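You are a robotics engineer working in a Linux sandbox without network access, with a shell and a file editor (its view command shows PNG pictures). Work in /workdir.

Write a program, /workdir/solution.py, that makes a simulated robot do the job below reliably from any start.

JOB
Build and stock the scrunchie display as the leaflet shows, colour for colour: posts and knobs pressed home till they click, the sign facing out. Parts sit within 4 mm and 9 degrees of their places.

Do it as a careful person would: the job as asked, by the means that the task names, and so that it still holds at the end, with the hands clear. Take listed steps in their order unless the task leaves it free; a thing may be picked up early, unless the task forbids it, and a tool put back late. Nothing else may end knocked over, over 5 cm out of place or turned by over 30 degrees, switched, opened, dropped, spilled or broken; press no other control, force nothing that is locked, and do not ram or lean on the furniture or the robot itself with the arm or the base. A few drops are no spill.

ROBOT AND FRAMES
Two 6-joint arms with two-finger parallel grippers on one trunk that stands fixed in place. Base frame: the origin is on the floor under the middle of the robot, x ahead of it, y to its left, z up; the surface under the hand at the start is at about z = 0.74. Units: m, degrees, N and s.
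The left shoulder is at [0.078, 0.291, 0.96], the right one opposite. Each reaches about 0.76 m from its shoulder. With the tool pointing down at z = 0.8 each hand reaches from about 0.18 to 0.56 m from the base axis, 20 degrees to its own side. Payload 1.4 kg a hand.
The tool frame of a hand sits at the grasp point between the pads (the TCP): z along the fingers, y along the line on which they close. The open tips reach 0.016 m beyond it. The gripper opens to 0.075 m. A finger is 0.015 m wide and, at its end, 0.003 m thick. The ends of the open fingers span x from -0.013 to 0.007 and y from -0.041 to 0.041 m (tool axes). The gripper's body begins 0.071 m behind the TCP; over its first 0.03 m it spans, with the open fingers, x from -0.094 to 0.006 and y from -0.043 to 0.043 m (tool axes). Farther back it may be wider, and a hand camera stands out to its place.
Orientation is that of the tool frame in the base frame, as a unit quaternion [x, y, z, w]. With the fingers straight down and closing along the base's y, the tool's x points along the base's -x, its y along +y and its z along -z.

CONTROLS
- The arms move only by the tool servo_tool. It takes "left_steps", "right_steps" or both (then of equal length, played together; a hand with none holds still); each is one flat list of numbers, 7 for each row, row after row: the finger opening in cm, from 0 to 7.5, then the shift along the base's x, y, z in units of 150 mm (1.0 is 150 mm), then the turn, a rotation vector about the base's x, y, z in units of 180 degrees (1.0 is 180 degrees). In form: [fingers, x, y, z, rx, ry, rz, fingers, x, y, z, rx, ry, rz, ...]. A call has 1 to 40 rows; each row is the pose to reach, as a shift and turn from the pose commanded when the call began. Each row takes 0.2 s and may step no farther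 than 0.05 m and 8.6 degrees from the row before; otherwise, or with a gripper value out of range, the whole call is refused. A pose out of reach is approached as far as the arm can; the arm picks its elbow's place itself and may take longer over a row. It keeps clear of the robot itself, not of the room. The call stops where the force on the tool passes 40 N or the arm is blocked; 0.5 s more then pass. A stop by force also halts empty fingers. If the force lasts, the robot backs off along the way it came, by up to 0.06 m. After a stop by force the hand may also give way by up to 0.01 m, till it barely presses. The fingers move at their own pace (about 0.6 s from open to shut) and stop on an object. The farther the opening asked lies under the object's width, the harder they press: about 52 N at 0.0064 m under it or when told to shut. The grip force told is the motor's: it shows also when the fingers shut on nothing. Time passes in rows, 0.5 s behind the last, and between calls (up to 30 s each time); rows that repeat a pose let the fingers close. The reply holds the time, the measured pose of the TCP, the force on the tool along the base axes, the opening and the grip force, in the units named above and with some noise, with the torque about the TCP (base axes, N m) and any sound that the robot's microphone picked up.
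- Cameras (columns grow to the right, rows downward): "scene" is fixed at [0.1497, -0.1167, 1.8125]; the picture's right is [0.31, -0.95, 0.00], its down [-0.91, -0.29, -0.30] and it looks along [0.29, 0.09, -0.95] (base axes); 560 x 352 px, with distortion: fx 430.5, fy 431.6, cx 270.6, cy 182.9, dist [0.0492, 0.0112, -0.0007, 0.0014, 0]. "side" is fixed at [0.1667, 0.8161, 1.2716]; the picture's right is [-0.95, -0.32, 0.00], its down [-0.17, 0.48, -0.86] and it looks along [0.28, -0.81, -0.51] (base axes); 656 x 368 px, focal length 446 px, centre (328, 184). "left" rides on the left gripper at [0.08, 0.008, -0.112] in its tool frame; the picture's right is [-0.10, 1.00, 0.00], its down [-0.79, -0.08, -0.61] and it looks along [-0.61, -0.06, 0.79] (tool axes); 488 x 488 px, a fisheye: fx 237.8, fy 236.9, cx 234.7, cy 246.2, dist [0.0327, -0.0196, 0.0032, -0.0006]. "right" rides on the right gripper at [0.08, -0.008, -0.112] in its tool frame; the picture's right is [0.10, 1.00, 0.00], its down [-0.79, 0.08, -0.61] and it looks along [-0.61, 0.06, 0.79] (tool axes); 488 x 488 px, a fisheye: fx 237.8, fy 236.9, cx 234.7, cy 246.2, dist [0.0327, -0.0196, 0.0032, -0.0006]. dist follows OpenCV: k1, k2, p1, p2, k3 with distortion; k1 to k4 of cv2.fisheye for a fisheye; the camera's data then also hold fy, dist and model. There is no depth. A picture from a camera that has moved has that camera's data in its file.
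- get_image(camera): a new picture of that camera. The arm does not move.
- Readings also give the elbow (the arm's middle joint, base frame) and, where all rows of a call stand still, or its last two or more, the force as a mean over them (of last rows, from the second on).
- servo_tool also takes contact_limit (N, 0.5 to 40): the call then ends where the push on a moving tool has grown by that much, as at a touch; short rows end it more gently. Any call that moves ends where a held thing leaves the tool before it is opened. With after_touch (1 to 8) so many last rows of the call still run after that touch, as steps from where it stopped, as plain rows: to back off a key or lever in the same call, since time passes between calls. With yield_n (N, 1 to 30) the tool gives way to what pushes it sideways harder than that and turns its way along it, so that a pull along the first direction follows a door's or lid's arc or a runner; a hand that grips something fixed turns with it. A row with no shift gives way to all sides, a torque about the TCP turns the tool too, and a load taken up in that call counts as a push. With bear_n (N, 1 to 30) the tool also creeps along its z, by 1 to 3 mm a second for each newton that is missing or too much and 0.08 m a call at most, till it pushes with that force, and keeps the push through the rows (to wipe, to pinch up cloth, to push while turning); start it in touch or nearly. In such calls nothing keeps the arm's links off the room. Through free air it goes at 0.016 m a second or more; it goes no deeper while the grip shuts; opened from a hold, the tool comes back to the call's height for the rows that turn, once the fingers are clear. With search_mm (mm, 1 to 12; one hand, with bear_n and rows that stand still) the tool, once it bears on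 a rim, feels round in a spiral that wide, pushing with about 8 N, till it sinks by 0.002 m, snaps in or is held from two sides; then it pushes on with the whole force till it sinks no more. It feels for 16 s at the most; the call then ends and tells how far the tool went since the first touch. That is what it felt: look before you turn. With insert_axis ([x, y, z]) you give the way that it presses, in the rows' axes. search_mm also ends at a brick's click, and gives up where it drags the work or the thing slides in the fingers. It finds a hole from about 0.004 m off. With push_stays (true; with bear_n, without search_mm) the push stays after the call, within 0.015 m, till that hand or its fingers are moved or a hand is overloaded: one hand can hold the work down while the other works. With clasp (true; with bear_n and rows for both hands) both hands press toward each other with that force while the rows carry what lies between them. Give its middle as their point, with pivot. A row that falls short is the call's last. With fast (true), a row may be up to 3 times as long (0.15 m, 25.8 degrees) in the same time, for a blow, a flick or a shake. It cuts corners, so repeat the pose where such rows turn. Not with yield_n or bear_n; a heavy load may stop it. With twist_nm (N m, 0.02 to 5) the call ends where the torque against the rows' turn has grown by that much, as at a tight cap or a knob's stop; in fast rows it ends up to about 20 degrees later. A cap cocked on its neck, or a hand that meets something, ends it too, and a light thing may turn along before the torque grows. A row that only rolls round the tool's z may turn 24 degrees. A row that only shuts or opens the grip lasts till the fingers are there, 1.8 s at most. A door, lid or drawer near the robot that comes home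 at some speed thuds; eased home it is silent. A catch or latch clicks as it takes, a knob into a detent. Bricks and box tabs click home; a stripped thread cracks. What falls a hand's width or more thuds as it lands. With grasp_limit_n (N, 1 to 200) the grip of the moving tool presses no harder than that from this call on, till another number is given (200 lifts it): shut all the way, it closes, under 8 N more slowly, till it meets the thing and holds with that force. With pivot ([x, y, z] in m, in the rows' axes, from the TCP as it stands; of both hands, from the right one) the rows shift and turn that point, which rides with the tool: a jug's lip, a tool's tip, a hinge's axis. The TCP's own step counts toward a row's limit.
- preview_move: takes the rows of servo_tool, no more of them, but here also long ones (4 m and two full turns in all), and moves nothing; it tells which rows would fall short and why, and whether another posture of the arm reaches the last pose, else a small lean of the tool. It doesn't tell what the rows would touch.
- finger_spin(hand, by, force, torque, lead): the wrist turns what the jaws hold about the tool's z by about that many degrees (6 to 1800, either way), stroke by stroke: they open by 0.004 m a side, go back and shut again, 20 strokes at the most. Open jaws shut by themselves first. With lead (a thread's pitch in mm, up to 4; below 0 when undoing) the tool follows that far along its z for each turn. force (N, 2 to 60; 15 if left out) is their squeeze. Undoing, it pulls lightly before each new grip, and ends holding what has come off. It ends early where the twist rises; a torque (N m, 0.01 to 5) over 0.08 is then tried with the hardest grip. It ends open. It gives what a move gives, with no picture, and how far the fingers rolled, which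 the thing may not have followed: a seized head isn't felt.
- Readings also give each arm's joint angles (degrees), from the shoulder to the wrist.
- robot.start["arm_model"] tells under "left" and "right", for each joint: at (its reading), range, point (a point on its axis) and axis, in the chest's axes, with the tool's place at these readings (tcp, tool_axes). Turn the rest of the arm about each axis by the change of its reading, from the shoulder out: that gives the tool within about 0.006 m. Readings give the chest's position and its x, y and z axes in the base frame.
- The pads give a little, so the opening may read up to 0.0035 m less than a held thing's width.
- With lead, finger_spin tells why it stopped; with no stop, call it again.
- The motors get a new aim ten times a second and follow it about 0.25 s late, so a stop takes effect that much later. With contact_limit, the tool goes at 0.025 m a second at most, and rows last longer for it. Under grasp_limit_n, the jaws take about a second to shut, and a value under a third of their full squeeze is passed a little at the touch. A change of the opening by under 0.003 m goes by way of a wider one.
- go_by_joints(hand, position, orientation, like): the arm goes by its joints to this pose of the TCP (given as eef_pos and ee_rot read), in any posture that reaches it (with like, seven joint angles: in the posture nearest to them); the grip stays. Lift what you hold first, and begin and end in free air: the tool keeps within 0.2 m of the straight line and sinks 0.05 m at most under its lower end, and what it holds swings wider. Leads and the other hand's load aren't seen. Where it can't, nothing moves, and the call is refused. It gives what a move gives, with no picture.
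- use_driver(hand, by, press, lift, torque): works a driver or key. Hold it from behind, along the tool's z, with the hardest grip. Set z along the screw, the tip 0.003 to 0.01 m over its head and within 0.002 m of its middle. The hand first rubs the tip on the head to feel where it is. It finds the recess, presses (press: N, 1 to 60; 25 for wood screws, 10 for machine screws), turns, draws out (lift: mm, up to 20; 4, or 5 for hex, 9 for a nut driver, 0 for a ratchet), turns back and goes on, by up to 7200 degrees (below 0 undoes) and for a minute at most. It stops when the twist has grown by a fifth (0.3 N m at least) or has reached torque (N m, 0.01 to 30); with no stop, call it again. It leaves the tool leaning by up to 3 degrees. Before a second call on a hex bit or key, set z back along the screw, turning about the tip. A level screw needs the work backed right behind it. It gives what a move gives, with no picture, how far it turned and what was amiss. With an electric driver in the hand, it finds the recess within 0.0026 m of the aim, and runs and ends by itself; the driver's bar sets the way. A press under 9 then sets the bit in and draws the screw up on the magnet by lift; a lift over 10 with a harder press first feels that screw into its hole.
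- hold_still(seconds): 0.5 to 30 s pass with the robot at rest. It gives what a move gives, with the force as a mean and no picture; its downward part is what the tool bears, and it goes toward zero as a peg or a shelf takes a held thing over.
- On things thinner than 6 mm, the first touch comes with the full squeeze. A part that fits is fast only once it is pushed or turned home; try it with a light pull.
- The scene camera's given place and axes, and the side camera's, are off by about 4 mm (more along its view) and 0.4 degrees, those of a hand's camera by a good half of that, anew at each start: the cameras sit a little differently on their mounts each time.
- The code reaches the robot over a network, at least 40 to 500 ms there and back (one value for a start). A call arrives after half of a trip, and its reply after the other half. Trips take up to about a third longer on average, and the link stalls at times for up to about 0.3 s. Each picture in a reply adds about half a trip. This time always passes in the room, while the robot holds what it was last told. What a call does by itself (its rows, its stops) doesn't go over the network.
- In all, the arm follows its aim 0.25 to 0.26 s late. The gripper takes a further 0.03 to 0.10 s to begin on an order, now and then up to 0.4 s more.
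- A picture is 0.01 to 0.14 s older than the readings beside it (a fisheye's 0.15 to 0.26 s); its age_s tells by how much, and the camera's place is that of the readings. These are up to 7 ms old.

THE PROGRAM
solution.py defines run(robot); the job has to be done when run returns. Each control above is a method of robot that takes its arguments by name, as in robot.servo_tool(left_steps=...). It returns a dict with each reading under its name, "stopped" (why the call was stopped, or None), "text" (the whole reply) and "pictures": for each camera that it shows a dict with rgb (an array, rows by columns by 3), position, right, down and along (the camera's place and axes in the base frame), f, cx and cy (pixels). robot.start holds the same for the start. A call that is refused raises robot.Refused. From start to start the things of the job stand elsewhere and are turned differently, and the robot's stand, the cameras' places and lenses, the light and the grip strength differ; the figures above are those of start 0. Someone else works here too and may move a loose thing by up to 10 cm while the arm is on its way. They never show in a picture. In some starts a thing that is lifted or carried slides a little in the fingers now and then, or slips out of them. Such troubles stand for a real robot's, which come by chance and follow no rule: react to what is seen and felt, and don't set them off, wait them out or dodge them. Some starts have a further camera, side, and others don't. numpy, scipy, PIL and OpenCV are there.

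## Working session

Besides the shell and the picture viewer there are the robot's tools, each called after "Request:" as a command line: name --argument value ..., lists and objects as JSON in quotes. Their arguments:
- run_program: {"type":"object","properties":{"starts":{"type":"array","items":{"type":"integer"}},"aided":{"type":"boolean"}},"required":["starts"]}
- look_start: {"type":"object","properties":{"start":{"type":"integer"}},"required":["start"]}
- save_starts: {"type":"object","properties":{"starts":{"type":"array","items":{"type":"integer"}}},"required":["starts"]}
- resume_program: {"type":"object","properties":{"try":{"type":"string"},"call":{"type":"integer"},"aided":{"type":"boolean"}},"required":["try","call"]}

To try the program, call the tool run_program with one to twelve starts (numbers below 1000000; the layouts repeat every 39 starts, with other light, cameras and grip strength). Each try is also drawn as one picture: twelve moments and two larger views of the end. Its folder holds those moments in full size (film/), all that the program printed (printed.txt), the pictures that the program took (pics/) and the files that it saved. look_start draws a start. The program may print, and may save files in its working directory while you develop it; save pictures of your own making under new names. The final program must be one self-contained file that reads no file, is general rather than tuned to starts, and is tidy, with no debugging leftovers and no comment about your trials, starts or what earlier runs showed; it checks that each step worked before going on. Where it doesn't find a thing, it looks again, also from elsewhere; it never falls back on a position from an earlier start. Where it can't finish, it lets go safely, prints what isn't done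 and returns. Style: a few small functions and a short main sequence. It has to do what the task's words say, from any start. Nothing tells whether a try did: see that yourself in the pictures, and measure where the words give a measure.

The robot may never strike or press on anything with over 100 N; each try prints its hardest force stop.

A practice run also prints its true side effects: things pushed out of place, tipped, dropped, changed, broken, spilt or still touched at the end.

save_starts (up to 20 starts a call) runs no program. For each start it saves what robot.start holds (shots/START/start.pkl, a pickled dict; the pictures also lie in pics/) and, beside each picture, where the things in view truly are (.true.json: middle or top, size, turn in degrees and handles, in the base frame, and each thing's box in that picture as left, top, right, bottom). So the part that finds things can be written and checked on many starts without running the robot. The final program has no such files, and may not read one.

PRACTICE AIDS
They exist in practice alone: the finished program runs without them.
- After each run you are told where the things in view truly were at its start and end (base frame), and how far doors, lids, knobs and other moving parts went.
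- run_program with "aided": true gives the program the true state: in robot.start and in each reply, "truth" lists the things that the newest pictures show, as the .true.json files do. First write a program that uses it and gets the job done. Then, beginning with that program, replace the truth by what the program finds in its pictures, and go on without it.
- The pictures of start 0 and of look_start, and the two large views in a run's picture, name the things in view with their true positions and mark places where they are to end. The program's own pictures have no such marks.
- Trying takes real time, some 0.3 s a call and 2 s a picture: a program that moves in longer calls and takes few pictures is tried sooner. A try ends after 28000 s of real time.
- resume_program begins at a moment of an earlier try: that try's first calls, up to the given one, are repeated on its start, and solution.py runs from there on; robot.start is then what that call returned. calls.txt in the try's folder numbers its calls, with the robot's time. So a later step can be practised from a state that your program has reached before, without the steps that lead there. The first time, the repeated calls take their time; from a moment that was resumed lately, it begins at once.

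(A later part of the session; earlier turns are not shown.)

```bash
cd /workdir; cat src/d1_plan.py src/d2_find.py
```

```text
# ---------------------------------------------------------------- room to move

def finger_balls():
    """Balls (x, y, z, radius) that fill one finger; y counts from its pad."""
    level, far, thick = np.array([[-0.062, -0.09, 0.027], [-0.048, -0.07, 0.02], [-0.03, -0.046, 0.013],
                                  [-0.014, -0.03, 0.0064], [0, -0.018, 0.004], [0.016, -0.005, 0.003]]).T
    balls = [(-0.003, 0.0015, 0.0145, 0.0015)]
    for z in (0.0108, 0.005, -0.001, -0.008, -0.017, -0.028, -0.042, -0.06):
        r, back = np.interp(z, level, thick) / 2, np.interp(z, level, far)
        count = 1 + int(np.ceil((0.007 - back - 2 * r) / max(1.6 * r, 0.009)))
        balls += [(x, r, z, r) for x in np.linspace(0.007 - r, back + r, count)]
    return np.array(balls)


FINGER_BALLS = finger_balls()
BODY_BALLS = np.array([(x, y, -0.083, 0.013) for x in np.linspace(-0.083, -0.005, 6) for y in np.linspace(-0.032, 0.032, 5)]
                      + [(-0.044, 0, -0.125, 0.05), (-0.044, 0, -0.166, 0.05), (-0.09, 0, -0.166, 0.045),
                         (0.02, 0, -0.125, 0.02), (0.05, 0, -0.128, 0.02), (0.088, 0, -0.123, 0.024)])
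LINE_OF_SIGHT = np.linspace([0.08, 0, -0.112], [0.04, 0, 0.04], 12)
LEAFLET_HALF = np.array([0.03, 0.215, 0.16])
LEAFLET_ON_MAT = pose([0.085, 0, 0.006], turn(Y, 30)) @ pose(LEAFLET_HALF * [1, 0, 1])
RACK_ON_MAT = pose([0.025, 0.039, 0.016], turn(Z, -90))
RACK_SEATS, SIGN_BY_RACK = (-0.06, 0, 0.06), pose([0.165, 0, 0.016])


def solids(world):
    """All that is in the way, each with the gap that the hand must keep from it."""
    mat = world.where(world.one("mat"))
    found = [(pose([0, 0, TABLE_Z - 0.1]), [2, 2, 0.1], False, 0), (mat @ LEAFLET_ON_MAT, LEAFLET_HALF, False, 0.012)]
    return found + [(*thing.solid(world.where(thing)),
                     0 if thing.kind in ("mat", "plinth") or thing.fitted and thing.kind == "ring" else 0.003)
                    for thing in world.things if not thing.held]


def distance_to(points, frame, half, is_round):
    local = abs(place(inverse(frame), points))
    if is_round:
        local[..., 0], local[..., 1] = np.hypot(local[..., 0], local[..., 1]), 0
    return np.linalg.norm(np.maximum(local - half, 0), axis=-1)


def load_balls(world, thing):
    """Balls that stand for a held thing, in the tool's frame."""
    frame, half, is_round = thing.solid(world.own_pose(thing))
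    r = half.min()
    grid = np.stack(np.meshgrid(*[np.linspace(r - h, h - r, int(np.ceil((h - r) / 0.006)) + 1) for h in half]), -1)
    grid = grid[np.hypot(grid[..., 0], grid[..., 1]) <= (half[0] - r + 1e-4 if is_round else 1)]
    return np.c_[place(frame, grid), np.full(len(grid), r)]


def gaps(world, arm, joints, opening, load=None):
    """For a stack of joint angles: by how much the arm keeps more than the needed gap from each solid."""
    finger = FINGER_BALLS + [0, opening / 2, 0, 0]
    balls = np.vstack([finger, finger * [1, -1, 1, 1], BODY_BALLS] + ([load_balls(world, load)] if load else []))
    tools, (read, links, _) = arm.tools_at(joints), forward(arm.side, joints)
    forearm = np.stack([links[:, 3] + share * (links[:, 2] - links[:, 3]) for share in (0, 0.2, 0.4, 0.6)], 1)
    points, radii = np.hstack([place(tools, balls[:, :3]), forearm]), np.r_[balls[:, 3], [0.045] * 4]
    room = [(distance_to(points, *shape) - radii).min(1) - gap for *shape, gap in solids(world)]
    hand, sight = np.hstack([place(tools, balls[:, :3]), place(read, balls[:, :3])]), place(tools, LINE_OF_SIGHT)
    room += [(distance_to(hand, *STAND) - np.tile(balls[:, 3], 2)).min(1) - 0.004,
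             np.maximum(distance_to(sight, *STAND).min(1) - 0.008, -0.0005)]
    return np.stack(room, 1)


def stroke_cost(world, arm, tools, rise, opening):
    """How awkward it is to come straight down to each of these tool poses from rise above (inf: impossible)."""
    heights = np.linspace(0, rise, 2 + int(rise / 0.03))
    joints, spare = arm.joints_for(pose(heights[:, None, None] * Z) @ tools.reshape(-1, 4, 4))
    spare = spare.min(0)
    cost, able = np.full(len(spare), np.inf), spare > 0.5
    if able.any():
        room, spare = np.min([gaps(world, arm, level[able], opening) for level in joints], 0), spare[able]
        cost[able] = (3 * np.sum(np.maximum(1 - room / 0.015, 0) ** 2, 1) + 3 * np.maximum(1 - spare / 15, 0) ** 2
                      + 0.3 * (joints[0, able, 5] / 90) ** 2 + 10 * np.maximum(3 - spare, 0)
                      + np.where(room.min(1) > -0.003, 10000 * np.maximum(-room.min(1), 0), np.inf))
    return cost.reshape(tools.shape[:-2])


# ---------------------------------------------------------------- choosing a grasp

PAD = np.array([-0.001, 0, 0.008])
SPINS = pose(rotation=turn(Z, np.arange(0, 360, 10)))
OPENING = {"ring": 0.073, "knob": 0.048, "post": 0.04, "sign": 0.03}
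WIDTH = {"ring": 0.053, "knob": 0.026, "post": 0.0145, "sign": 0.0045}
SQUEEZE = {"ring": 8, "knob": 200, "post": 200, "sign": 10}
NOSE = {"post": TENON, "ring": RING_HALF, "knob": KNOB_HALF, "sign": SIGN_HALF[2]}
HOVER, SIGN_TIP = 0.05, 7
KNOB_TIP = 80  # a lying knob is turned by this much to stand it up; it falls the rest of the way onto its base


def lying(frame):
    return frame[2, 2] < 0.5


def grasps(thing):
    """Ways to hold a part: poses of the tool in the part's frame, and how awkward each is."""
    if thing.kind == "sign":
        ways = [(pose([x, 0, 0.013], tool_rotation(side, tilt)), abs(x) * 20 + ((tilt - 25) / 50) ** 2)
                for x, side, tilt in product((-0.028, -0.016, -0.005, 0.005, 0.016, 0.028), (0, 180), range(-30, 61, 10))]
    elif thing.kind == "post":
        ways = [(pose(height * Z, tool_rotation(0, tilt)) @ pose([0.004, 0, 0.008]), ((tilt - 35) / 30) ** 2 + 30 * height)
                for height, tilt in product((0.03, 0.04, 0.055, 0.07), (5, 20, 35, 45))
                if height < POST_LENGTH[thing.label] - TENON - PEG]
    else:
        tilts = (-15, 0, 15, 30, 42) + (-85, -70, -55, -40, -30, 55, 70, 85) * (thing.kind == "knob")
        ways = [(pose(rotation=tool_rotation(0, tilt)), min(((tilt - 17) / 30) ** 2, 3)) for tilt in tilts]
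    return np.array([way @ pose(-PAD) for way, _ in ways]), np.array([cost for _, cost in ways])


def pick_turns(thing, start):
    """How the hand may be turned against a grasp when taking a part at start, and how awkward each turn is. The round
    parts allow any spin, a lying knob may be taken a little askew, and the sign lets itself be tipped in its holder."""
    if thing.kind == "sign":
        in_holder = thing.parent and start[2, 3] > MAT_Z + SIGN_HALF[2] + 0.001
        angles, top = np.arange(-25, 26, 5) if in_holder else np.zeros(1), pose(SIGN_HALF * Z)
        return top @ pose(rotation=turn(X, angles)) @ inverse(top), (angles / 7) ** 2
    angles = np.arange(-36, 37, 12) if lying(start) else np.zeros(1)
    turns = pose(rotation=turn(start[2, :3], angles))[:, None] @ SPINS
    return turns.reshape(-1, 4, 4), np.repeat((angles / 10) ** 2, len(SPINS))


def pick_costs(world, thing, start):
    """The cost of taking a part at start, for each arm, turn and hold."""
    (holds, awkward), (turns, strain) = grasps(thing), pick_turns(thing, start)
    picks = start @ turns[:, None] @ holds
    slanting = 8 * abs(picks[..., 2, 1]) * (thing.kind != "sign")
    return np.array([stroke_cost(world, arm, picks, HOVER, OPENING[thing.kind]) + 0.7 * parked(arm)
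                     for arm in world.arms.values()]) + strain[:, None] + awkward + slanting


def low_corner(holds):
    """The sign goes into its slot with the lower corner first that is nearer to the fingers.
    For each hold: a frame at that corner, whose x points off the sign's end."""
    ends = np.sign(place(holds, [PAD])[..., 0, 0])
    return pose(rotation=turn(Z, 90 - 90 * ends)) @ pose(SIGN_HALF * [1, 0, -1])


def put_options(world, arm, thing, goal, rise, holds):
    """Tool poses (option, hold) from which a part gets to its goal, and their costs.
    A ring on a post may be let go a little above its seat, where the hand has no room to follow it."""
    turns = SPINS[:1] if thing.kind == "sign" else SPINS
    early = (0, 0.01, 0.02) if thing.kind == "ring" and rise > 0.04 else (0,)
    tools = [shifted(goal, height * Z) @ turns[:, None] @ holds for height in early]
    costs = [stroke_cost(world, arm, level, rise - height, WIDTH[thing.kind] + 0.01) + 250 * height
             for level, height in zip(tools, early)]
    if thing.kind == "sign" and rise > 0.03:
        corner = low_corner(holds)
        tipped = goal @ corner @ pose(0.003 * Z, turn(Y, SIGN_TIP)) @ inverse(corner) @ holds
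        costs = np.maximum(costs[0], stroke_cost(world, arm, tipped, 0.012, WIDTH["sign"]))
    return np.vstack(tools), np.vstack(costs)


def put_costs(world, thing, goal, rise):
    """The cost of lowering a part by rise to its goal, for each arm and hold."""
    holds = grasps(thing)[0]
    return np.array([put_options(world, arm, thing, goal, rise, holds)[1].min(0, keepdims=True) for arm in world.arms.values()])


def free_spots(world, thing, near):
    """Places on the mat where a part could be set down, the roomiest and nearest first."""
    mat, radius = world.where(world.one("mat")), thing.solid(pose())[1][0]
    grid = lattice(np.arange(-0.245, 0.04, 0.02), np.arange(-0.31, 0.32, 0.02), [MAT_HALF[2] + NOSE[thing.kind]])
    spots, chosen = place(mat, grid).reshape(-1, 3), []
    room = np.min([distance_to(spots, *shape) for *shape, _ in solids(world)[1:] if shape[1] is not MAT_HALF], 0) - radius
    for k in np.argsort(np.linalg.norm(spots - near, axis=1) - 4 * np.minimum(room, 0.045)):
        if room[k] > 0.015 and all(np.linalg.norm(spots[k] - other) > 0.07 for other in chosen):
            chosen.append(spots[k])
    return chosen[:10]


def ways_to_rest(thing, frame):
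    """The rotations in which a part that has this pose could be set down without being turned over."""
    if thing.kind == "sign" or lying(frame):
        return turn(Z, np.arange(0, 360, 30)) @ turn(Y, KNOB_TIP * lying(frame))
    return [np.eye(3)]


Move = namedtuple("Move", "cost thing arm turn hold goal")


def cheapest_move(world, thing, goal, costs):
    arm, spin, hold = np.unravel_index(costs.argmin(), costs.shape)
    return Move(costs.min(), thing, list(world.arms.values())[arm], pick_turns(thing, world.where(thing))[0][spin],
                grasps(thing)[0][hold], goal)


def plan_move(world, parts, goal, rise):
    """The best move that takes one of these parts to the goal or, where that is awkward, to a stop on the way there."""
    putting = put_costs(world, parts[0], goal, rise)
    picking = {part: pick_costs(world, part, world.where(part)) for part in parts}
    moves = [cheapest_move(world, part, goal, picking[part] + putting) for part in parts]
    for part in [part for part in parts if part.kind != "post"]:
        for spot in free_spots(world, part, goal[:3, 3] * [0, 1, 1] + 0.35 * X):
            if min(move.cost for move in moves) < max(16, picking[part].min() + 11) or picking[part].min() == np.inf:
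                break
            for stop in (pose(spot, rotation) for rotation in ways_to_rest(part, world.where(part))):
                costs = picking[part] + put_costs(world, part, stop, 0.025) + 4
                if np.isfinite(costs.min()):
                    moves.append(cheapest_move(world, part, stop, costs + np.min(pick_costs(world, part, stop) + putting)))
    return min(moves, key=lambda move: move.cost)


def parking(arm):
    return pose([0.2, 0.5 * arm.side, 0.98], tool_rotation(45 * arm.side, 10))


def parked(arm):
    return apart(arm.tool(), parking(arm)) < 0.06


# ---------------------------------------------------------------- finding things

# Colours as warmth, greenness and brightness (logarithms), counted from the mat's colour in the same picture.
TINT = np.array([[1, 0, -1], [-0.5, 1, -0.5], [1 / 3, 1 / 3, 1 / 3]], np.float32)
RING_TINTS = {"pink": (0.36, -0.24, -0.25), "gold": (1.05, 0.24, -0.48), "green": (0.32, 0.1, -0.75),
              "cream": (0.21, -0.01, -0.08), "teal": (-1.0, 0.4, -0.6), "red": (1.1, -0.7, -0.9)}
WALNUT, PALE_WOOD = (0.48, -0.075, -0.8), (0.44, 0.02, -0.1)
CELL = 0.002


def ramp(values, low, high):
    return np.float32(np.clip((values - low) / (high - low), 0, 1))


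def tints_of(picture):
    return np.log(picture["rgb"].astype(np.float32) + 12) @ TINT.T


def unlike(tints, tint, shade=0.3):
    """Distance between colours; about 1 is the spread of one material under changing light."""
    tint = np.float32(tint)
    return np.linalg.norm((tints - tint) / (np.float32([0.1, 0.04, shade]) + 0.15 * abs(tint)), axis=-1)


def lattice(*axes):
    return np.stack(np.meshgrid(*axes, indexing="ij"), -1).squeeze()


class PlanView:
    """A picture redrawn as seen from above, for what lies at the given height."""

    def __init__(self, world, name, picture, height, centre=(0.5, 0), half=(0.4, 0.72)):
        camera, mat = world.camera(name, picture), world.where(world.one("mat"))
        hidden, tints = world.hidden(name, picture), tints_of(picture)
        page = lattice([-1], *[np.linspace(-1, 1, 6)] * 2).reshape(-1, 3) * LEAFLET_HALF
        cover(hidden, project(picture, camera, place(mat @ LEAFLET_ON_MAT, page)))
        pixels = project(picture, camera, place(mat, lattice(np.linspace(-1, 0.25, 60), np.linspace(-1, 1, 120), [1]) * MAT_HALF))
        seen = sample(tints, pixels)[sample(hidden, pixels, 1) == 0]
        seen = seen[seen[:, 0] <= np.median(seen[:, 0])]
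        tints -= np.median(seen[seen[:, 2] >= np.median(seen[:, 2])], 0)

        self.points = lattice(*[np.arange(mid - reach, mid + reach, CELL) for mid, reach in zip(centre, half)], [height])
        pixels, local = project(picture, camera, self.points), place(inverse(mat), self.points)
        self.tints, self.shows = sample(tints, pixels), np.float32(sample(hidden, pixels, 1) == 0)
        front, _, top = STAND_CENTRE + STAND_HALF
        share = (top - height) / (camera[2, 3] - height)
        self.shows[self.points[..., 0] + share * (camera[0, 3] - self.points[..., 0]) < (front if share < 1 else 0)] = 0
        self.on_mat = np.all(abs(local[..., :2]) < MAT_HALF[:2], -1)
        self.on_table = (local[..., 0] > -MAT_HALF[0] - 0.015) & (unit(camera[:3, 3] - self.points)[..., 2] > 0.6)
        self.bare = ramp(np.where(self.on_mat, unlike(self.tints, (0, 0, -0.15), 0.5), unlike(self.tints, PALE_WOOD, 0.5)), 2, 1.2)

    def at(self, image, points):
        return sample(image, (points[None, :, 1::-1] - self.points[0, 0, 1::-1]) / CELL)[0]

    def likeness(self, tint):
        return ramp(unlike(self.tints, tint), 2.2, 1.2)

    def around(self, image, radius, count=16):
        """For every cell, the values on a circle round it."""
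        return np.stack([cv2.warpAffine(image, np.float32([[1, 0, -y], [0, 1, -x]]), image.shape[1::-1])
                         for x, y, _ in spokes(count) * radius / CELL])

    def peaks(self, score, least, radius):
        """The scores and cells, best first, where the score peaks and a thing of this radius is in full view."""
        whole = cv2.erode(self.shows, np.ones((int(1.6 * radius / CELL) | 1,) * 2)) * self.on_table
        score = cv2.GaussianBlur(score, (0, 0), 1.0)
        top = (score > least) & (whole > 0) & (score >= cv2.dilate(score, np.ones((int(2 * radius / CELL) | 1,) * 2)))
        return sorted(((score[cell], cell) for cell in zip(*np.nonzero(top))), reverse=True)

    def best_pose(self, score, patches, yaws):
        """Where, and how well, a pattern of weighted rectangles (centre, half sizes, weight) fits a score."""
        reach = max(np.linalg.norm(np.abs(centre) + half) for centre, half, _ in patches) // CELL + 1
        cells, fits = lattice(*[np.arange(-reach, reach + 1) * CELL] * 2), []
        for yaw in yaws:
            masks = [np.all(abs(cells @ turn(Z, yaw)[:2, :2] - centre) < half, -1) for centre, half, _ in patches]
            kernel = np.float32(sum(patch[2] * mask / mask.sum() for patch, mask in zip(patches, masks)))
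            fit = cv2.filter2D((score - 0.5) * self.shows, -1, kernel, borderType=cv2.BORDER_CONSTANT)
            fits.append((fit.max(), pose(self.points.reshape(-1, 3)[fit.argmax()], turn(Z, yaw))))
        return max(fits, key=lambda entry: entry[0])


def block_pattern(half, rim):
    """A rectangle against the band round it; a perfect fit scores 1."""
    inner, outer = np.prod(half[:2]), np.prod(half[:2] + rim)
    return [((0, 0), half[:2], 1 + inner / (outer - inner)), ((0, 0), half[:2] + rim, -outer / (outer - inner))]


def find_mat(view):
    """The mat lies along the table's near edge: wood beside it, and none on it or beyond that edge."""
    near, side = MAT_HALF[:2]
    patches = [(RACK_ON_MAT[:2, 3], RACK_HALF[1::-1], 0.6)]
    for way in (1, -1):
        patches += [((0.12 - near, way * (side + 0.015)), (0.13, 0.015), 0.5), ((0.12 - near, way * (side - 0.015)), (0.13, 0.015), -0.5),
                    ((0.02 - near, way * (side + 0.04)), (0.03, 0.04), 0.25), ((-0.04 - near, way * (side + 0.04)), (0.03, 0.04), -0.25),
                    (RACK_ON_MAT[:2, 3] + [0.028 * way, 0], (0.01, RACK_HALF[0]), -0.3)]
    wood = ramp(view.tints[..., 0], 0.18, 0.32) * ramp(view.tints[..., 2], -0.7, -0.4)
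    return view.best_pose(wood, patches, np.arange(-6, 6.1, 1.5))


def find_plinth(view):
    """The plinth is the large block of dark wood; its slot and holes tell its front from its back."""
    fit, frame = view.best_pose(view.likeness(WALNUT), block_pattern(PLINTH_HALF, 0.015), np.arange(0, 180, 4))
    dark = np.array([[x, HOLE_Y, 0] for x in HOLE_X.values()] + [[x, SLOT_Y, 0] for x in np.linspace(-0.035, 0.035, 5)])
    depth = cv2.erode(view.tints[..., 2], np.ones((5, 5)))
    return fit, min((frame, frame @ pose(rotation=turn(Z, 180))), key=lambda way: view.at(depth, place(way, dark)).sum())


def find_rings(view):
    """Scrunchies: pleats all the way round, one colour, a hole, and bare ground about them."""
    slopes = np.dstack([cv2.Sobel(view.tints[..., 2], -1, *order, scale=1 / 8) for order in ((0, 1), (1, 0))])
    pleats = abs(np.einsum("kijc,kc->kij", view.around(slopes, 0.0175, 36), np.float32(np.cross(Z, spokes(36))[:, :2])))
    pleats = np.sort(pleats.reshape(6, 6, *view.shows.shape).mean(1), 0)[:3].mean(0)
    weights = np.float32([1, 2.5, 0.5])
    soft = cv2.GaussianBlur(view.tints, (0, 0), 1.0) * weights
    tube = view.around(soft, 0.018)
    tint = tube.mean(0)
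    mottle = np.linalg.norm((tube - tint)[..., :2], axis=-1).mean(0)
    rim = np.sort(np.linalg.norm(view.around(soft, 0.034) - tint, axis=-1), 0)[2:8].mean(0)
    score = np.sqrt(pleats) * (rim + 0.3 * np.linalg.norm(soft - tint, axis=-1)) / (mottle + 0.1)
    misfits = np.stack([unlike(tint / weights, known) for known in RING_TINTS.values()], -1)
    score *= ramp(view.around(view.bare, 0.038).mean(0), 0.3, 0.75) * ramp(misfits.min(-1), 3, 1.5)
    return [(sure, view.points[cell], "ring", list(RING_TINTS)[misfits[cell].argmin()])
            for sure, cell in view.peaks(score, 0.2, RING_R)]


def find_knobs(view):
    """Knobs: small round patches of dark wood that stand out from the ground on every side."""
    soft = cv2.GaussianBlur(view.tints, (0, 0), 1.0)
    inside = view.around(soft, 0.007).mean(0)
    outside = view.around(soft, 0.02)
    rim = np.sort(outside[..., 2] - inside[..., 2] + abs(outside[..., 0] - inside[..., 0]), 0)[1:6].mean(0)
    score = ramp(rim, 0.1, 0.7) * view.around(view.likeness(WALNUT), 0.0095).mean(0)
    score *= ramp(view.around(view.bare, 0.022).mean(0), 0.3, 0.7)
    return [(sure, view.points[cell], "knob", None) for sure, cell in view.peaks(score, 0.3, KNOB_R)]


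def find_clutter(view):
    """Poses and half sizes of the larger things that stand on the table beside the mat."""
    other = np.uint8((view.bare < 0.5) & (view.shows > 0) & view.on_table & ~view.on_mat)
    other = cv2.morphologyEx(cv2.morphologyEx(other, cv2.MORPH_CLOSE, np.ones((5, 5))), cv2.MORPH_OPEN, np.ones((29, 29)))
    boxes = [cv2.minAreaRect(shape) for shape in cv2.findContours(other, cv2.RETR_EXTERNAL, cv2.CHAIN_APPROX_SIMPLE)[0]]
    return [(pose(view.points[round(row), round(column)] * [1, 1, 0] + TABLE_Z * Z, turn(Z, -angle)),
             np.array([long * CELL / 2, wide * CELL / 2, 0.025])) for (column, row), (wide, long), angle in boxes]
```

```bash
cd /workdir; cat src/e1_move.py src/e2_watch.py
```

```text
# ---------------------------------------------------------------- moving

class Setback(Exception):
    """A step did not work; it may be tried again."""


def play(world, arm, path, **options):
    """Runs one row for each set of joint angles, leading every joint by what its friction holds it back."""
    last, start = arm.joints, arm.command
    lead, rows = joints_for(arm.side, start)[0] - last, []
    for joints in path:
        lead, last = np.clip(lead + 8 * (joints - last), -FRICTION, FRICTION), joints
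        before, arm.command = arm.command, forward(arm.side, joints + lead)[0]
        way = twist_between(before, arm.command)
        count = 1 + int(np.max(np.linalg.norm(way.reshape(2, 3), axis=1) / [0.048, 0.145]))
        for k in range(1, count + 1):
            step = twist_between(start, nudged(before, way * k / count))
            rows += [100 * arm.grip, *step[:3] / 0.15, *step[3:] / np.pi]
    return servo(world, arm, rows, **options)


def servo(world, arm, rows, **options):
    reply = world.call("servo_tool", **{arm.name + "_steps": [float(value) for value in rows]}, **options)
    fell_short = "out of reach" in reply["text"] and apart(arm.command, arm.read_tool) > 0.008
    if reply["stopped"] or fell_short or "commanded pose is now the measured" in reply["text"]:
        arm.command = arm.read_tool
    return reply


def stay(world, arm, count=1, **options):
    return servo(world, arm, [100 * arm.grip, 0, 0, 0, 0, 0, 0] * count, **options)


def set_grip(world, arm, opening, **options):
    arm.grip = opening
    return stay(world, arm, 2, **options)


def glide(world, arm, *goals, step=0.015, **options):
    """Goes in straight lines through the goals, and slows down before each."""
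    tools = [arm.tool()]
    for goal in goals:
        start, way = tools[-1], twist_between(tools[-1], goal)
        count = 1 + int(max(np.linalg.norm(way[:3]) / step, np.linalg.norm(way[3:]) / 0.08))
        tools += [nudged(start, way * min(1, k / (count + 0.3))) for k in range(1, count + 3)]
    return play(world, arm, arm.joints_for(np.array(tools[1:]))[0], **options)


def arrive(world, arm, goal, tolerance=0.0015, tries=3):
    """Takes out what the joints' friction has left between the tool and its goal."""
    aim = goal
    for _ in range(tries):
        miss = twist_between(arm.tool(), goal)
        if np.linalg.norm(miss * [1, 1, 0.7, 0.05, 0.05, 0.05]) < tolerance:
            return
        aim = nudged(aim, 0.7 * miss)
        glide(world, arm, aim)


def come_down(world, arm, target, height):
    """Comes down by height to where the readings should be target, with every joint arriving from the same side
    each time, so that what friction leaves of a miss is the same each time too."""
    path = joints_for(arm.side, pose(np.arange(height, -0.001, -0.0025)[:, None] * Z) @ target)[0]
    aside = path[0] + np.where(path[0] - path[-1] < -0.001, -0.5, 0.5)
    play(world, arm, [(arm.joints + path[0]) / 2, path[0], aside, aside, *path, path[-1]])


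def bear_down(world, arm, depth, force):
    """Goes straight down by depth, pushes there till the push has grown by force, and eases off again."""
    drops = np.arange(1, min(38, (depth + 0.002 * force) / 0.003)) * 0.003
    if not play(world, arm, joints_for(arm.side, pose(-drops[:, None] * Z) @ arm.read_tool)[0], contact_limit=force)["stopped"]:
        play(world, arm, [arm.joints])


def joint_line(arm, start, end):
    """Evenly spaced joint angles from start to end, close enough to be rows."""
    tools = forward(arm.side, np.linspace(start, end, 9))[0]
    pace = max(np.max(abs(np.linalg.norm(twist_between(a, b).reshape(2, 3), axis=1)) / [0.034, 0.11])
               for a, b in zip(tools, tools[1:]))
    return np.linspace(start, end, 2 + int(8 * pace))[1:]


def route(world, arm, goal):
    """Joint angles along a short way to the goal that keeps well clear of everything."""
    def raised(tool, height):
        """The tool goes straight up while that is comfortable, and the shoulder lifts it the rest of the way."""
        lifts = np.linspace(0, max(0, height - tool[2, 3]), 12)
        joints, spare = arm.joints_for(pose(lifts[:, None] * Z) @ tool)
        last = np.flatnonzero(spare >= min(6, spare[0]))[-1]
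        joints[last, 1] -= np.degrees((lifts[-1] - lifts[last]) / np.linalg.norm((tool[:3, 3] - arm_base(arm.side))[:2]))
        return np.clip(joints[last], JOINT_LOW + [2, 2, 10, 2, 2, 2], JOINT_HIGH - 2)

    start, ways = arm.tool(), []
    for height in (0, 0.83, 0.86, 0.89, 0.92, 0.95, 0.98, 1.02, 1.06):
        stops = [arm.joints, raised(start, height), raised(goal, height), raised(goal, 0)]
        way = np.vstack([joint_line(arm, a, b) for a, b in zip(stops, stops[1:])])
        fine = np.vstack([way, (way[1:] + way[:-1]) / 2])
        room = gaps(world, arm, fine, max(arm.opening, arm.grip), world.load(arm)).min(1)
        places = arm.tools_at(fine)[:, :3, 3]
        away = np.min([np.linalg.norm((places - end[:3, 3])[:, :2], axis=1) for end in (start, goal)], 0)
        ways.append((np.min(room - np.minimum(0.4 * away, 0.025)), way))
        if ways[-1][0] > 0:
            break
    margin, way = max(ways, key=lambda entry: entry[0])
    if margin < -0.02:
        raise Setback("no free way for the arm")
    return way


def travel(world, arm, goal):
    way = route(world, arm, goal)
    for part in np.array_split(way, 1 + len(way) // 24):
        stopped = play(world, arm, [*part, part[-1]])["stopped"]
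        if stopped or apart(arm.read_tool, forward(arm.side, part[-1])[0]) > 0.03:
            raise Setback(f"the {arm.name} arm stopped on its way: {stopped}")


def lift_clear(world, arm):
    """Goes straight up till the hand and what it holds are free of everything."""
    tools = pose(np.arange(0.02, 0.12, 0.01)[:, None] * Z) @ arm.tool()
    joints, spare = arm.joints_for(tools)
    room = np.minimum(gaps(world, arm, joints, arm.opening, world.load(arm)).min(1), 0.008)
    glide(world, arm, tools[np.argmax(room + np.minimum(spare - 3, 0))])


def park(world, arm):
    if not parked(arm):
        travel(world, arm, parking(arm))


def make_room(world, arm):
    park(world, next(other for other in world.arms.values() if other is not arm))


# ---------------------------------------------------------------- keeping track of the things

NEAR_HALF = dict(centre=(0.43, 0), half=(0.31, 0.68))


def resting_pose(world, kind, point):
    """How a loose part lies at this place: on the mat, on the table or, for a ring, leaning on the mat's edge."""
    mat = world.where(world.one("mat"))
    aside = place(inverse(mat), point)[1]
    beyond = abs(aside) - MAT_HALF[1]
    if kind == "knob":
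        return pose([*point[:2], (MAT_Z if beyond < 0.003 else TABLE_Z) + KNOB_HALF])
    lean = np.interp(beyond, [-0.005, 0.004, 0.012, 0.022, 0.03], [0, 29, 22, 16, 0])
    height = np.interp(beyond, [0, 0.022, 0.03], [MAT_Z, TABLE_Z + 0.005, TABLE_Z]) + RING_HALF
    return pose([*point[:2], height], mat[:3, :3] @ turn(X, -np.sign(aside) * lean))


def loose_parts(world):
    return [thing for thing in world.things if thing.kind in ("ring", "knob") and not thing.parent]


def sightings(world, view):
    """The rings and knobs in a view that are no piece of something else, the surest first."""
    taken = [(*thing.solid(world.where(thing)), 0.01) for thing in world.things
             if thing.kind in ("rack", "holder", "clutter", "plinth") or thing.kind == "sign" and not thing.held]
    found = []
    for sure, point, kind, label in sorted(find_rings(view) + find_knobs(view), key=lambda seen: -seen[0]):
        if all(distance_to(point, *shape) > gap for *shape, gap in taken):
            taken.append((pose(point), HALF_SIZES[kind], True, HALF_SIZES["knob"][0] - 0.005))
            found.append((sure, point, kind, label))
    return found


def notice(world, name, picture, certain=None, **region):
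    """Brings the list of loose rings and knobs, other than the certain one, up to date with what a picture shows."""
    view, known = PlanView(world, name, picture, MAT_Z + 0.009, **region), loose_parts(world)
    for sure, point, kind, label in sightings(world, view):
        same = [thing for thing in known if thing.kind == kind and np.linalg.norm((world.where(thing)[:3, 3] - point)[:2]) < 0.025]
        thing = same[0] if same else world.add(kind, pose(point), spread(0), label)
        if same:
            known.remove(thing)
        if not same or thing is not certain and np.linalg.norm((world.where(thing)[:3, 3] - point)[:2]) > 0.012:
            world.put(thing, resting_pose(world, kind, point), spread(0.004, 0.001))
            thing.maybe_lying = kind == "knob"
        if sure > thing.sure:
            thing.sure, thing.label = sure, label
    for thing in known:
        middle = world.where(thing)[:3, 3]
        in_view = view.at(view.shows * view.on_table, middle + spokes(12) * (thing.half[0] + 0.014)).min() > 0.99
        if in_view and thing is not certain and view.at(view.bare, middle + spokes(12) * thing.half[0] * 0.65).mean() > 0.5:
            world.remove(thing)


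def picture_from(world, name):
    world.call("hold_still", seconds=0.5)
    return world.call("get_image", camera=name)["pictures"][name]


def look(world, arm, *things):
    """Takes a picture with the hand's camera and refines the estimates of the arm and of these things."""
    picture = picture_from(world, arm.name)
    world.belief.restart((arm.name, "wobble"), spread(0.0008, 0.0008, 0.2, 0.2))
    world.match(arm.name, picture, [None, *world.all("mat"), *world.all("plinth"), *world.all("rack")])
    if things:
        world.match(arm.name, picture, things)
    return picture


def look_from(world, arm, tool, *things):
    make_room(world, arm)
    travel(world, arm, tool)
    if arm.grip < WIDEST:
        set_grip(world, arm, WIDEST)
    return look(world, arm, *things)


def overview(world):
    for arm in world.arms.values():
        park(world, arm)
    return picture_from(world, "scene")


def views(world):
    """Pictures of the table: from above first and then, while more are asked for, from each hand."""
    yield "scene", overview(world)
    for arm in world.arms.values():
        for x, y in ((0.3, 0.05), (0.5, 0.1), (0.55, 0.38), (0.3, 0.35)):
            yield arm.name, look_from(world, arm, vantage(world, arm, np.array([x, y * arm.side, MAT_Z]), 0.93, 0))
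        park(world, arm)


def find_fixtures(world):
    """Finds the mat, the plinth, the rack and what stands beside the mat."""
    for thing in list(world.things):
        world.remove(thing)
    mat = world.add("mat", pose([0.6, 0, MAT_Z - MAT_HALF[2]]), spread(0))
    for name, picture in views(world):
        mat_fit, frame = find_mat(PlanView(world, name, picture, MAT_Z, **NEAR_HALF))
        if mat_fit > 0.7:
            world.put(mat, shifted(frame, -MAT_HALF * Z), spread(0.01, 0, 1.5))
            plinth_fit, frame = find_plinth(PlanView(world, name, picture, PLINTH_Z, **NEAR_HALF))
            if plinth_fit > 0.4:
                break
    else:
        raise Setback("the mat and the plinth are not to be seen")
    world.match(name, picture, [mat, world.add("plinth", shifted(frame, -PLINTH_HALF * Z), spread(0.01, 0, 3))])
    rack = world.add("rack", world.where(mat) @ RACK_ON_MAT, spread(0.005, 0, 1))
    world.add("sign", SIGN_BY_RACK, spread(0.001, 0.0005, 0.5, 0.5), parent=rack)
    world.add("holder", shifted(SIGN_BY_RACK, (SIGN_SUNK - SIGN_HALF - HOLDER_HALF) * Z), spread(0), parent=rack)
    for frame, half in find_clutter(PlanView(world, name, picture, TABLE_Z + 0.01)):
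        world.add("clutter", frame, spread(0), half=half)
    notice(world, name, picture)


def survey(world):
    """Looks over the table from above for things that have been moved."""
    picture, plinth = overview(world), world.one("plinth")
    fit, frame = find_plinth(PlanView(world, "scene", picture, PLINTH_Z, **NEAR_HALF))
    frame, known = shifted(frame, -PLINTH_HALF * Z), world.where(plinth)
    if fit > 0.4 and apart(frame, known) > 0.015:
        world.put(plinth, frame @ pose(rotation=turn(Z, 180 * (frame[:3, 0] @ known[:3, 0] < 0))), spread(0.01, 0, 3))
        world.match("scene", picture, [plinth])
        world.belief.loosen(plinth, spread(0.002, 0, 1))
    notice(world, "scene", picture)


def viewpoints(world, arm, point, heights, swings):
    """Tool poses at these heights from which the hand's camera has a point in the middle of its picture, swung
    aside from the direction in which the arm reaches for it, and how awkward each is."""
    heading = np.degrees(np.arctan2(*(point - arm_base(arm.side))[1::-1]))
    heights, swings, tilts = np.array(list(product(heights, swings, range(0, 41, 10)))).T
    rotations = tool_rotation(heading + swings, tilts)
    sight = rotations @ unit(np.array([-0.3, 0, 1]))
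    tools = pose(point - sight * ((point[2] - heights) / sight[:, 2])[:, None], rotations)
    joints, spare = arm.joints_for(tools)
    room = gaps(world, arm, joints, WIDEST).min(1)
    cramped = np.maximum(12 - spare, 0) + 1000 * np.maximum(0.035 - room, 0) + 100 * ((spare < 4) | (room < 0.012))
    return tools, cramped + abs(swings - swings.mean()) / 10 + tilts / 15


def vantage(world, arm, point, height, swing):
    tools, awkward = viewpoints(world, arm, point, height + np.array([0, 0.04, 0.08]), swing + np.arange(-40, 41, 10))
    return tools[np.argmin(awkward + 100 * tools[:, 2, 3])]


def face_view(world, arm, sign):
    """A tool pose from which the hand's camera sees as much as it can of one of the sign's faces."""
    frame = world.where(sign)
    tools, awkward = viewpoints(world, arm, frame[:3, 3], (0.84, 0.87, 0.9, 0.93, 0.96), range(-150, 151, 15))
    eyes = (tools @ arm.mount)[:, :3, 3]
    rays = np.linspace(place(frame, lattice((-1, -0.5, 0.5, 1), [0], (0, 1)).reshape(-1, 1, 3) * SIGN_HALF), eyes, 30)[2:]
    free = np.all([distance_to(rays, *shape) > 0 for *shape, _ in solids(world)], (0, 1))
    sight = eyes - frame[:3, 3]
    shown = free.mean(0) * np.minimum(abs(unit(sight) @ frame[:3, 1]), 0.6)
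    return tools[np.argmin(awkward - 100 * shown + 40 * np.linalg.norm(sight, axis=1))]


def find_hole(picture, camera, centre):
    """How much darker than the base round it a lying knob's hole shows at best, and the knob's yaw for that."""
    yaws, tips = lattice(np.arange(0, 360, 5), np.arange(80, 121, 8)).reshape(-1, 2).T
    frames = pose(centre, turn(Z, yaws) @ turn(Y, tips))
    base = np.vstack([spokes(12) * 0.002, spokes(12) * 0.0068]) - KNOB_HALF * Z
    light = sample(tints_of(picture), project(picture, camera, place(frames, base)))[..., 2]
    depth = np.sort(light[:, 12:], 1)[:, :3].mean(1) - light[:, :12].mean(1)
    depth *= frames[:, :3, 2] @ unit(centre - camera[:3, 3]) > 0.35
    return depth.max(), yaws[depth.argmax()]


def look_round(world, knob):
    """Looks at a knob from all sides: if its hole shows, it lies on its side."""
    arm, finds = world.arms["left" if world.where(knob)[1, 3] > 0 else "right"], []
    for swing in (-110, -40, 40, 110):
        world.belief.loosen(knob, spread(0.001, 0.0005))
        picture = look_from(world, arm, vantage(world, arm, world.where(knob)[:3, 3], 0.81, swing), knob)
        finds.append(find_hole(picture, arm.camera(), world.where(knob)[:3, 3]))
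    (depth, yaw), knob.maybe_lying = max(finds), False
    if depth > 0.4:
        world.put(knob, pose(world.where(knob)[:3, 3], turn(Z, yaw) @ turn(Y, KNOB_TIP)), spread(0.001, 0.001))


def tell_posts(world, arm, picture):
    """For each seat of the rack and each length of post: how far up the seat's post has the colour of its foot."""
    rack, camera, heights = world.where(world.one("rack")), arm.camera(), np.arange(0.005, 0.09, 0.001)
    across = unit(np.cross(Z, place(inverse(rack), camera[:3, 3])))
    shafts = lattice(RACK_SEATS, [0], heights + RACK_HALF[2])[:, :, None] + np.outer([-0.0055, 0, 0.0055], across)
    pixels = project(picture, camera, place(rack, shafts)).reshape(len(RACK_SEATS), -1, 2)
    tints = sample(tints_of(picture), pixels).reshape(shafts.shape)
    shows = sample(world.hidden(arm.name, picture), pixels, 1).reshape(shafts.shape[:-1]) == 0
    foot = np.median(tints[:, heights < 0.04], 1, keepdims=True)
    wood = np.mean((ramp(np.linalg.norm((tints - foot) / [0.1, 0.04, 0.3], axis=-1), 2, 1) - 0.5) * shows, -1)
    return np.stack([wood[:, heights < length - TENON - PEG].sum(1) for length in POST_LENGTH.values()], 1)


def get_bearings(world):
    """Each hand looks at the mat, the plinth and the rack, to learn where it truly is and which post stands where."""
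    mat, plinth, rack = (world.where(world.one(kind)) for kind in ("mat", "plinth", "rack"))
    votes = 0
    for arm in world.arms.values():
        for point, height, swing in ((place(mat, [-0.13, 0.17 * arm.side, 0]), 0.96, 0), (plinth[:3, 3], 0.94, 30 * arm.side),
                                     (plinth[:3, 3], 0.92, -30 * arm.side), (rack[:3, 3] + 0.07 * Z, 0.93, 25 * arm.side)):
            picture = look_from(world, arm, vantage(world, arm, point, height, swing))
        votes = votes + tell_posts(world, arm, picture)
        park(world, arm)
    order = max(permutations(range(3)), key=lambda order: votes[range(3), order].sum())
    for x, k in zip(RACK_SEATS, order):
        world.add("post", pose([x, 0, RACK_HALF[2]]), spread(0.001, 0.0005, 0, 0.5), list(POST_LENGTH)[k], world.one("rack"))
    survey(world)
```

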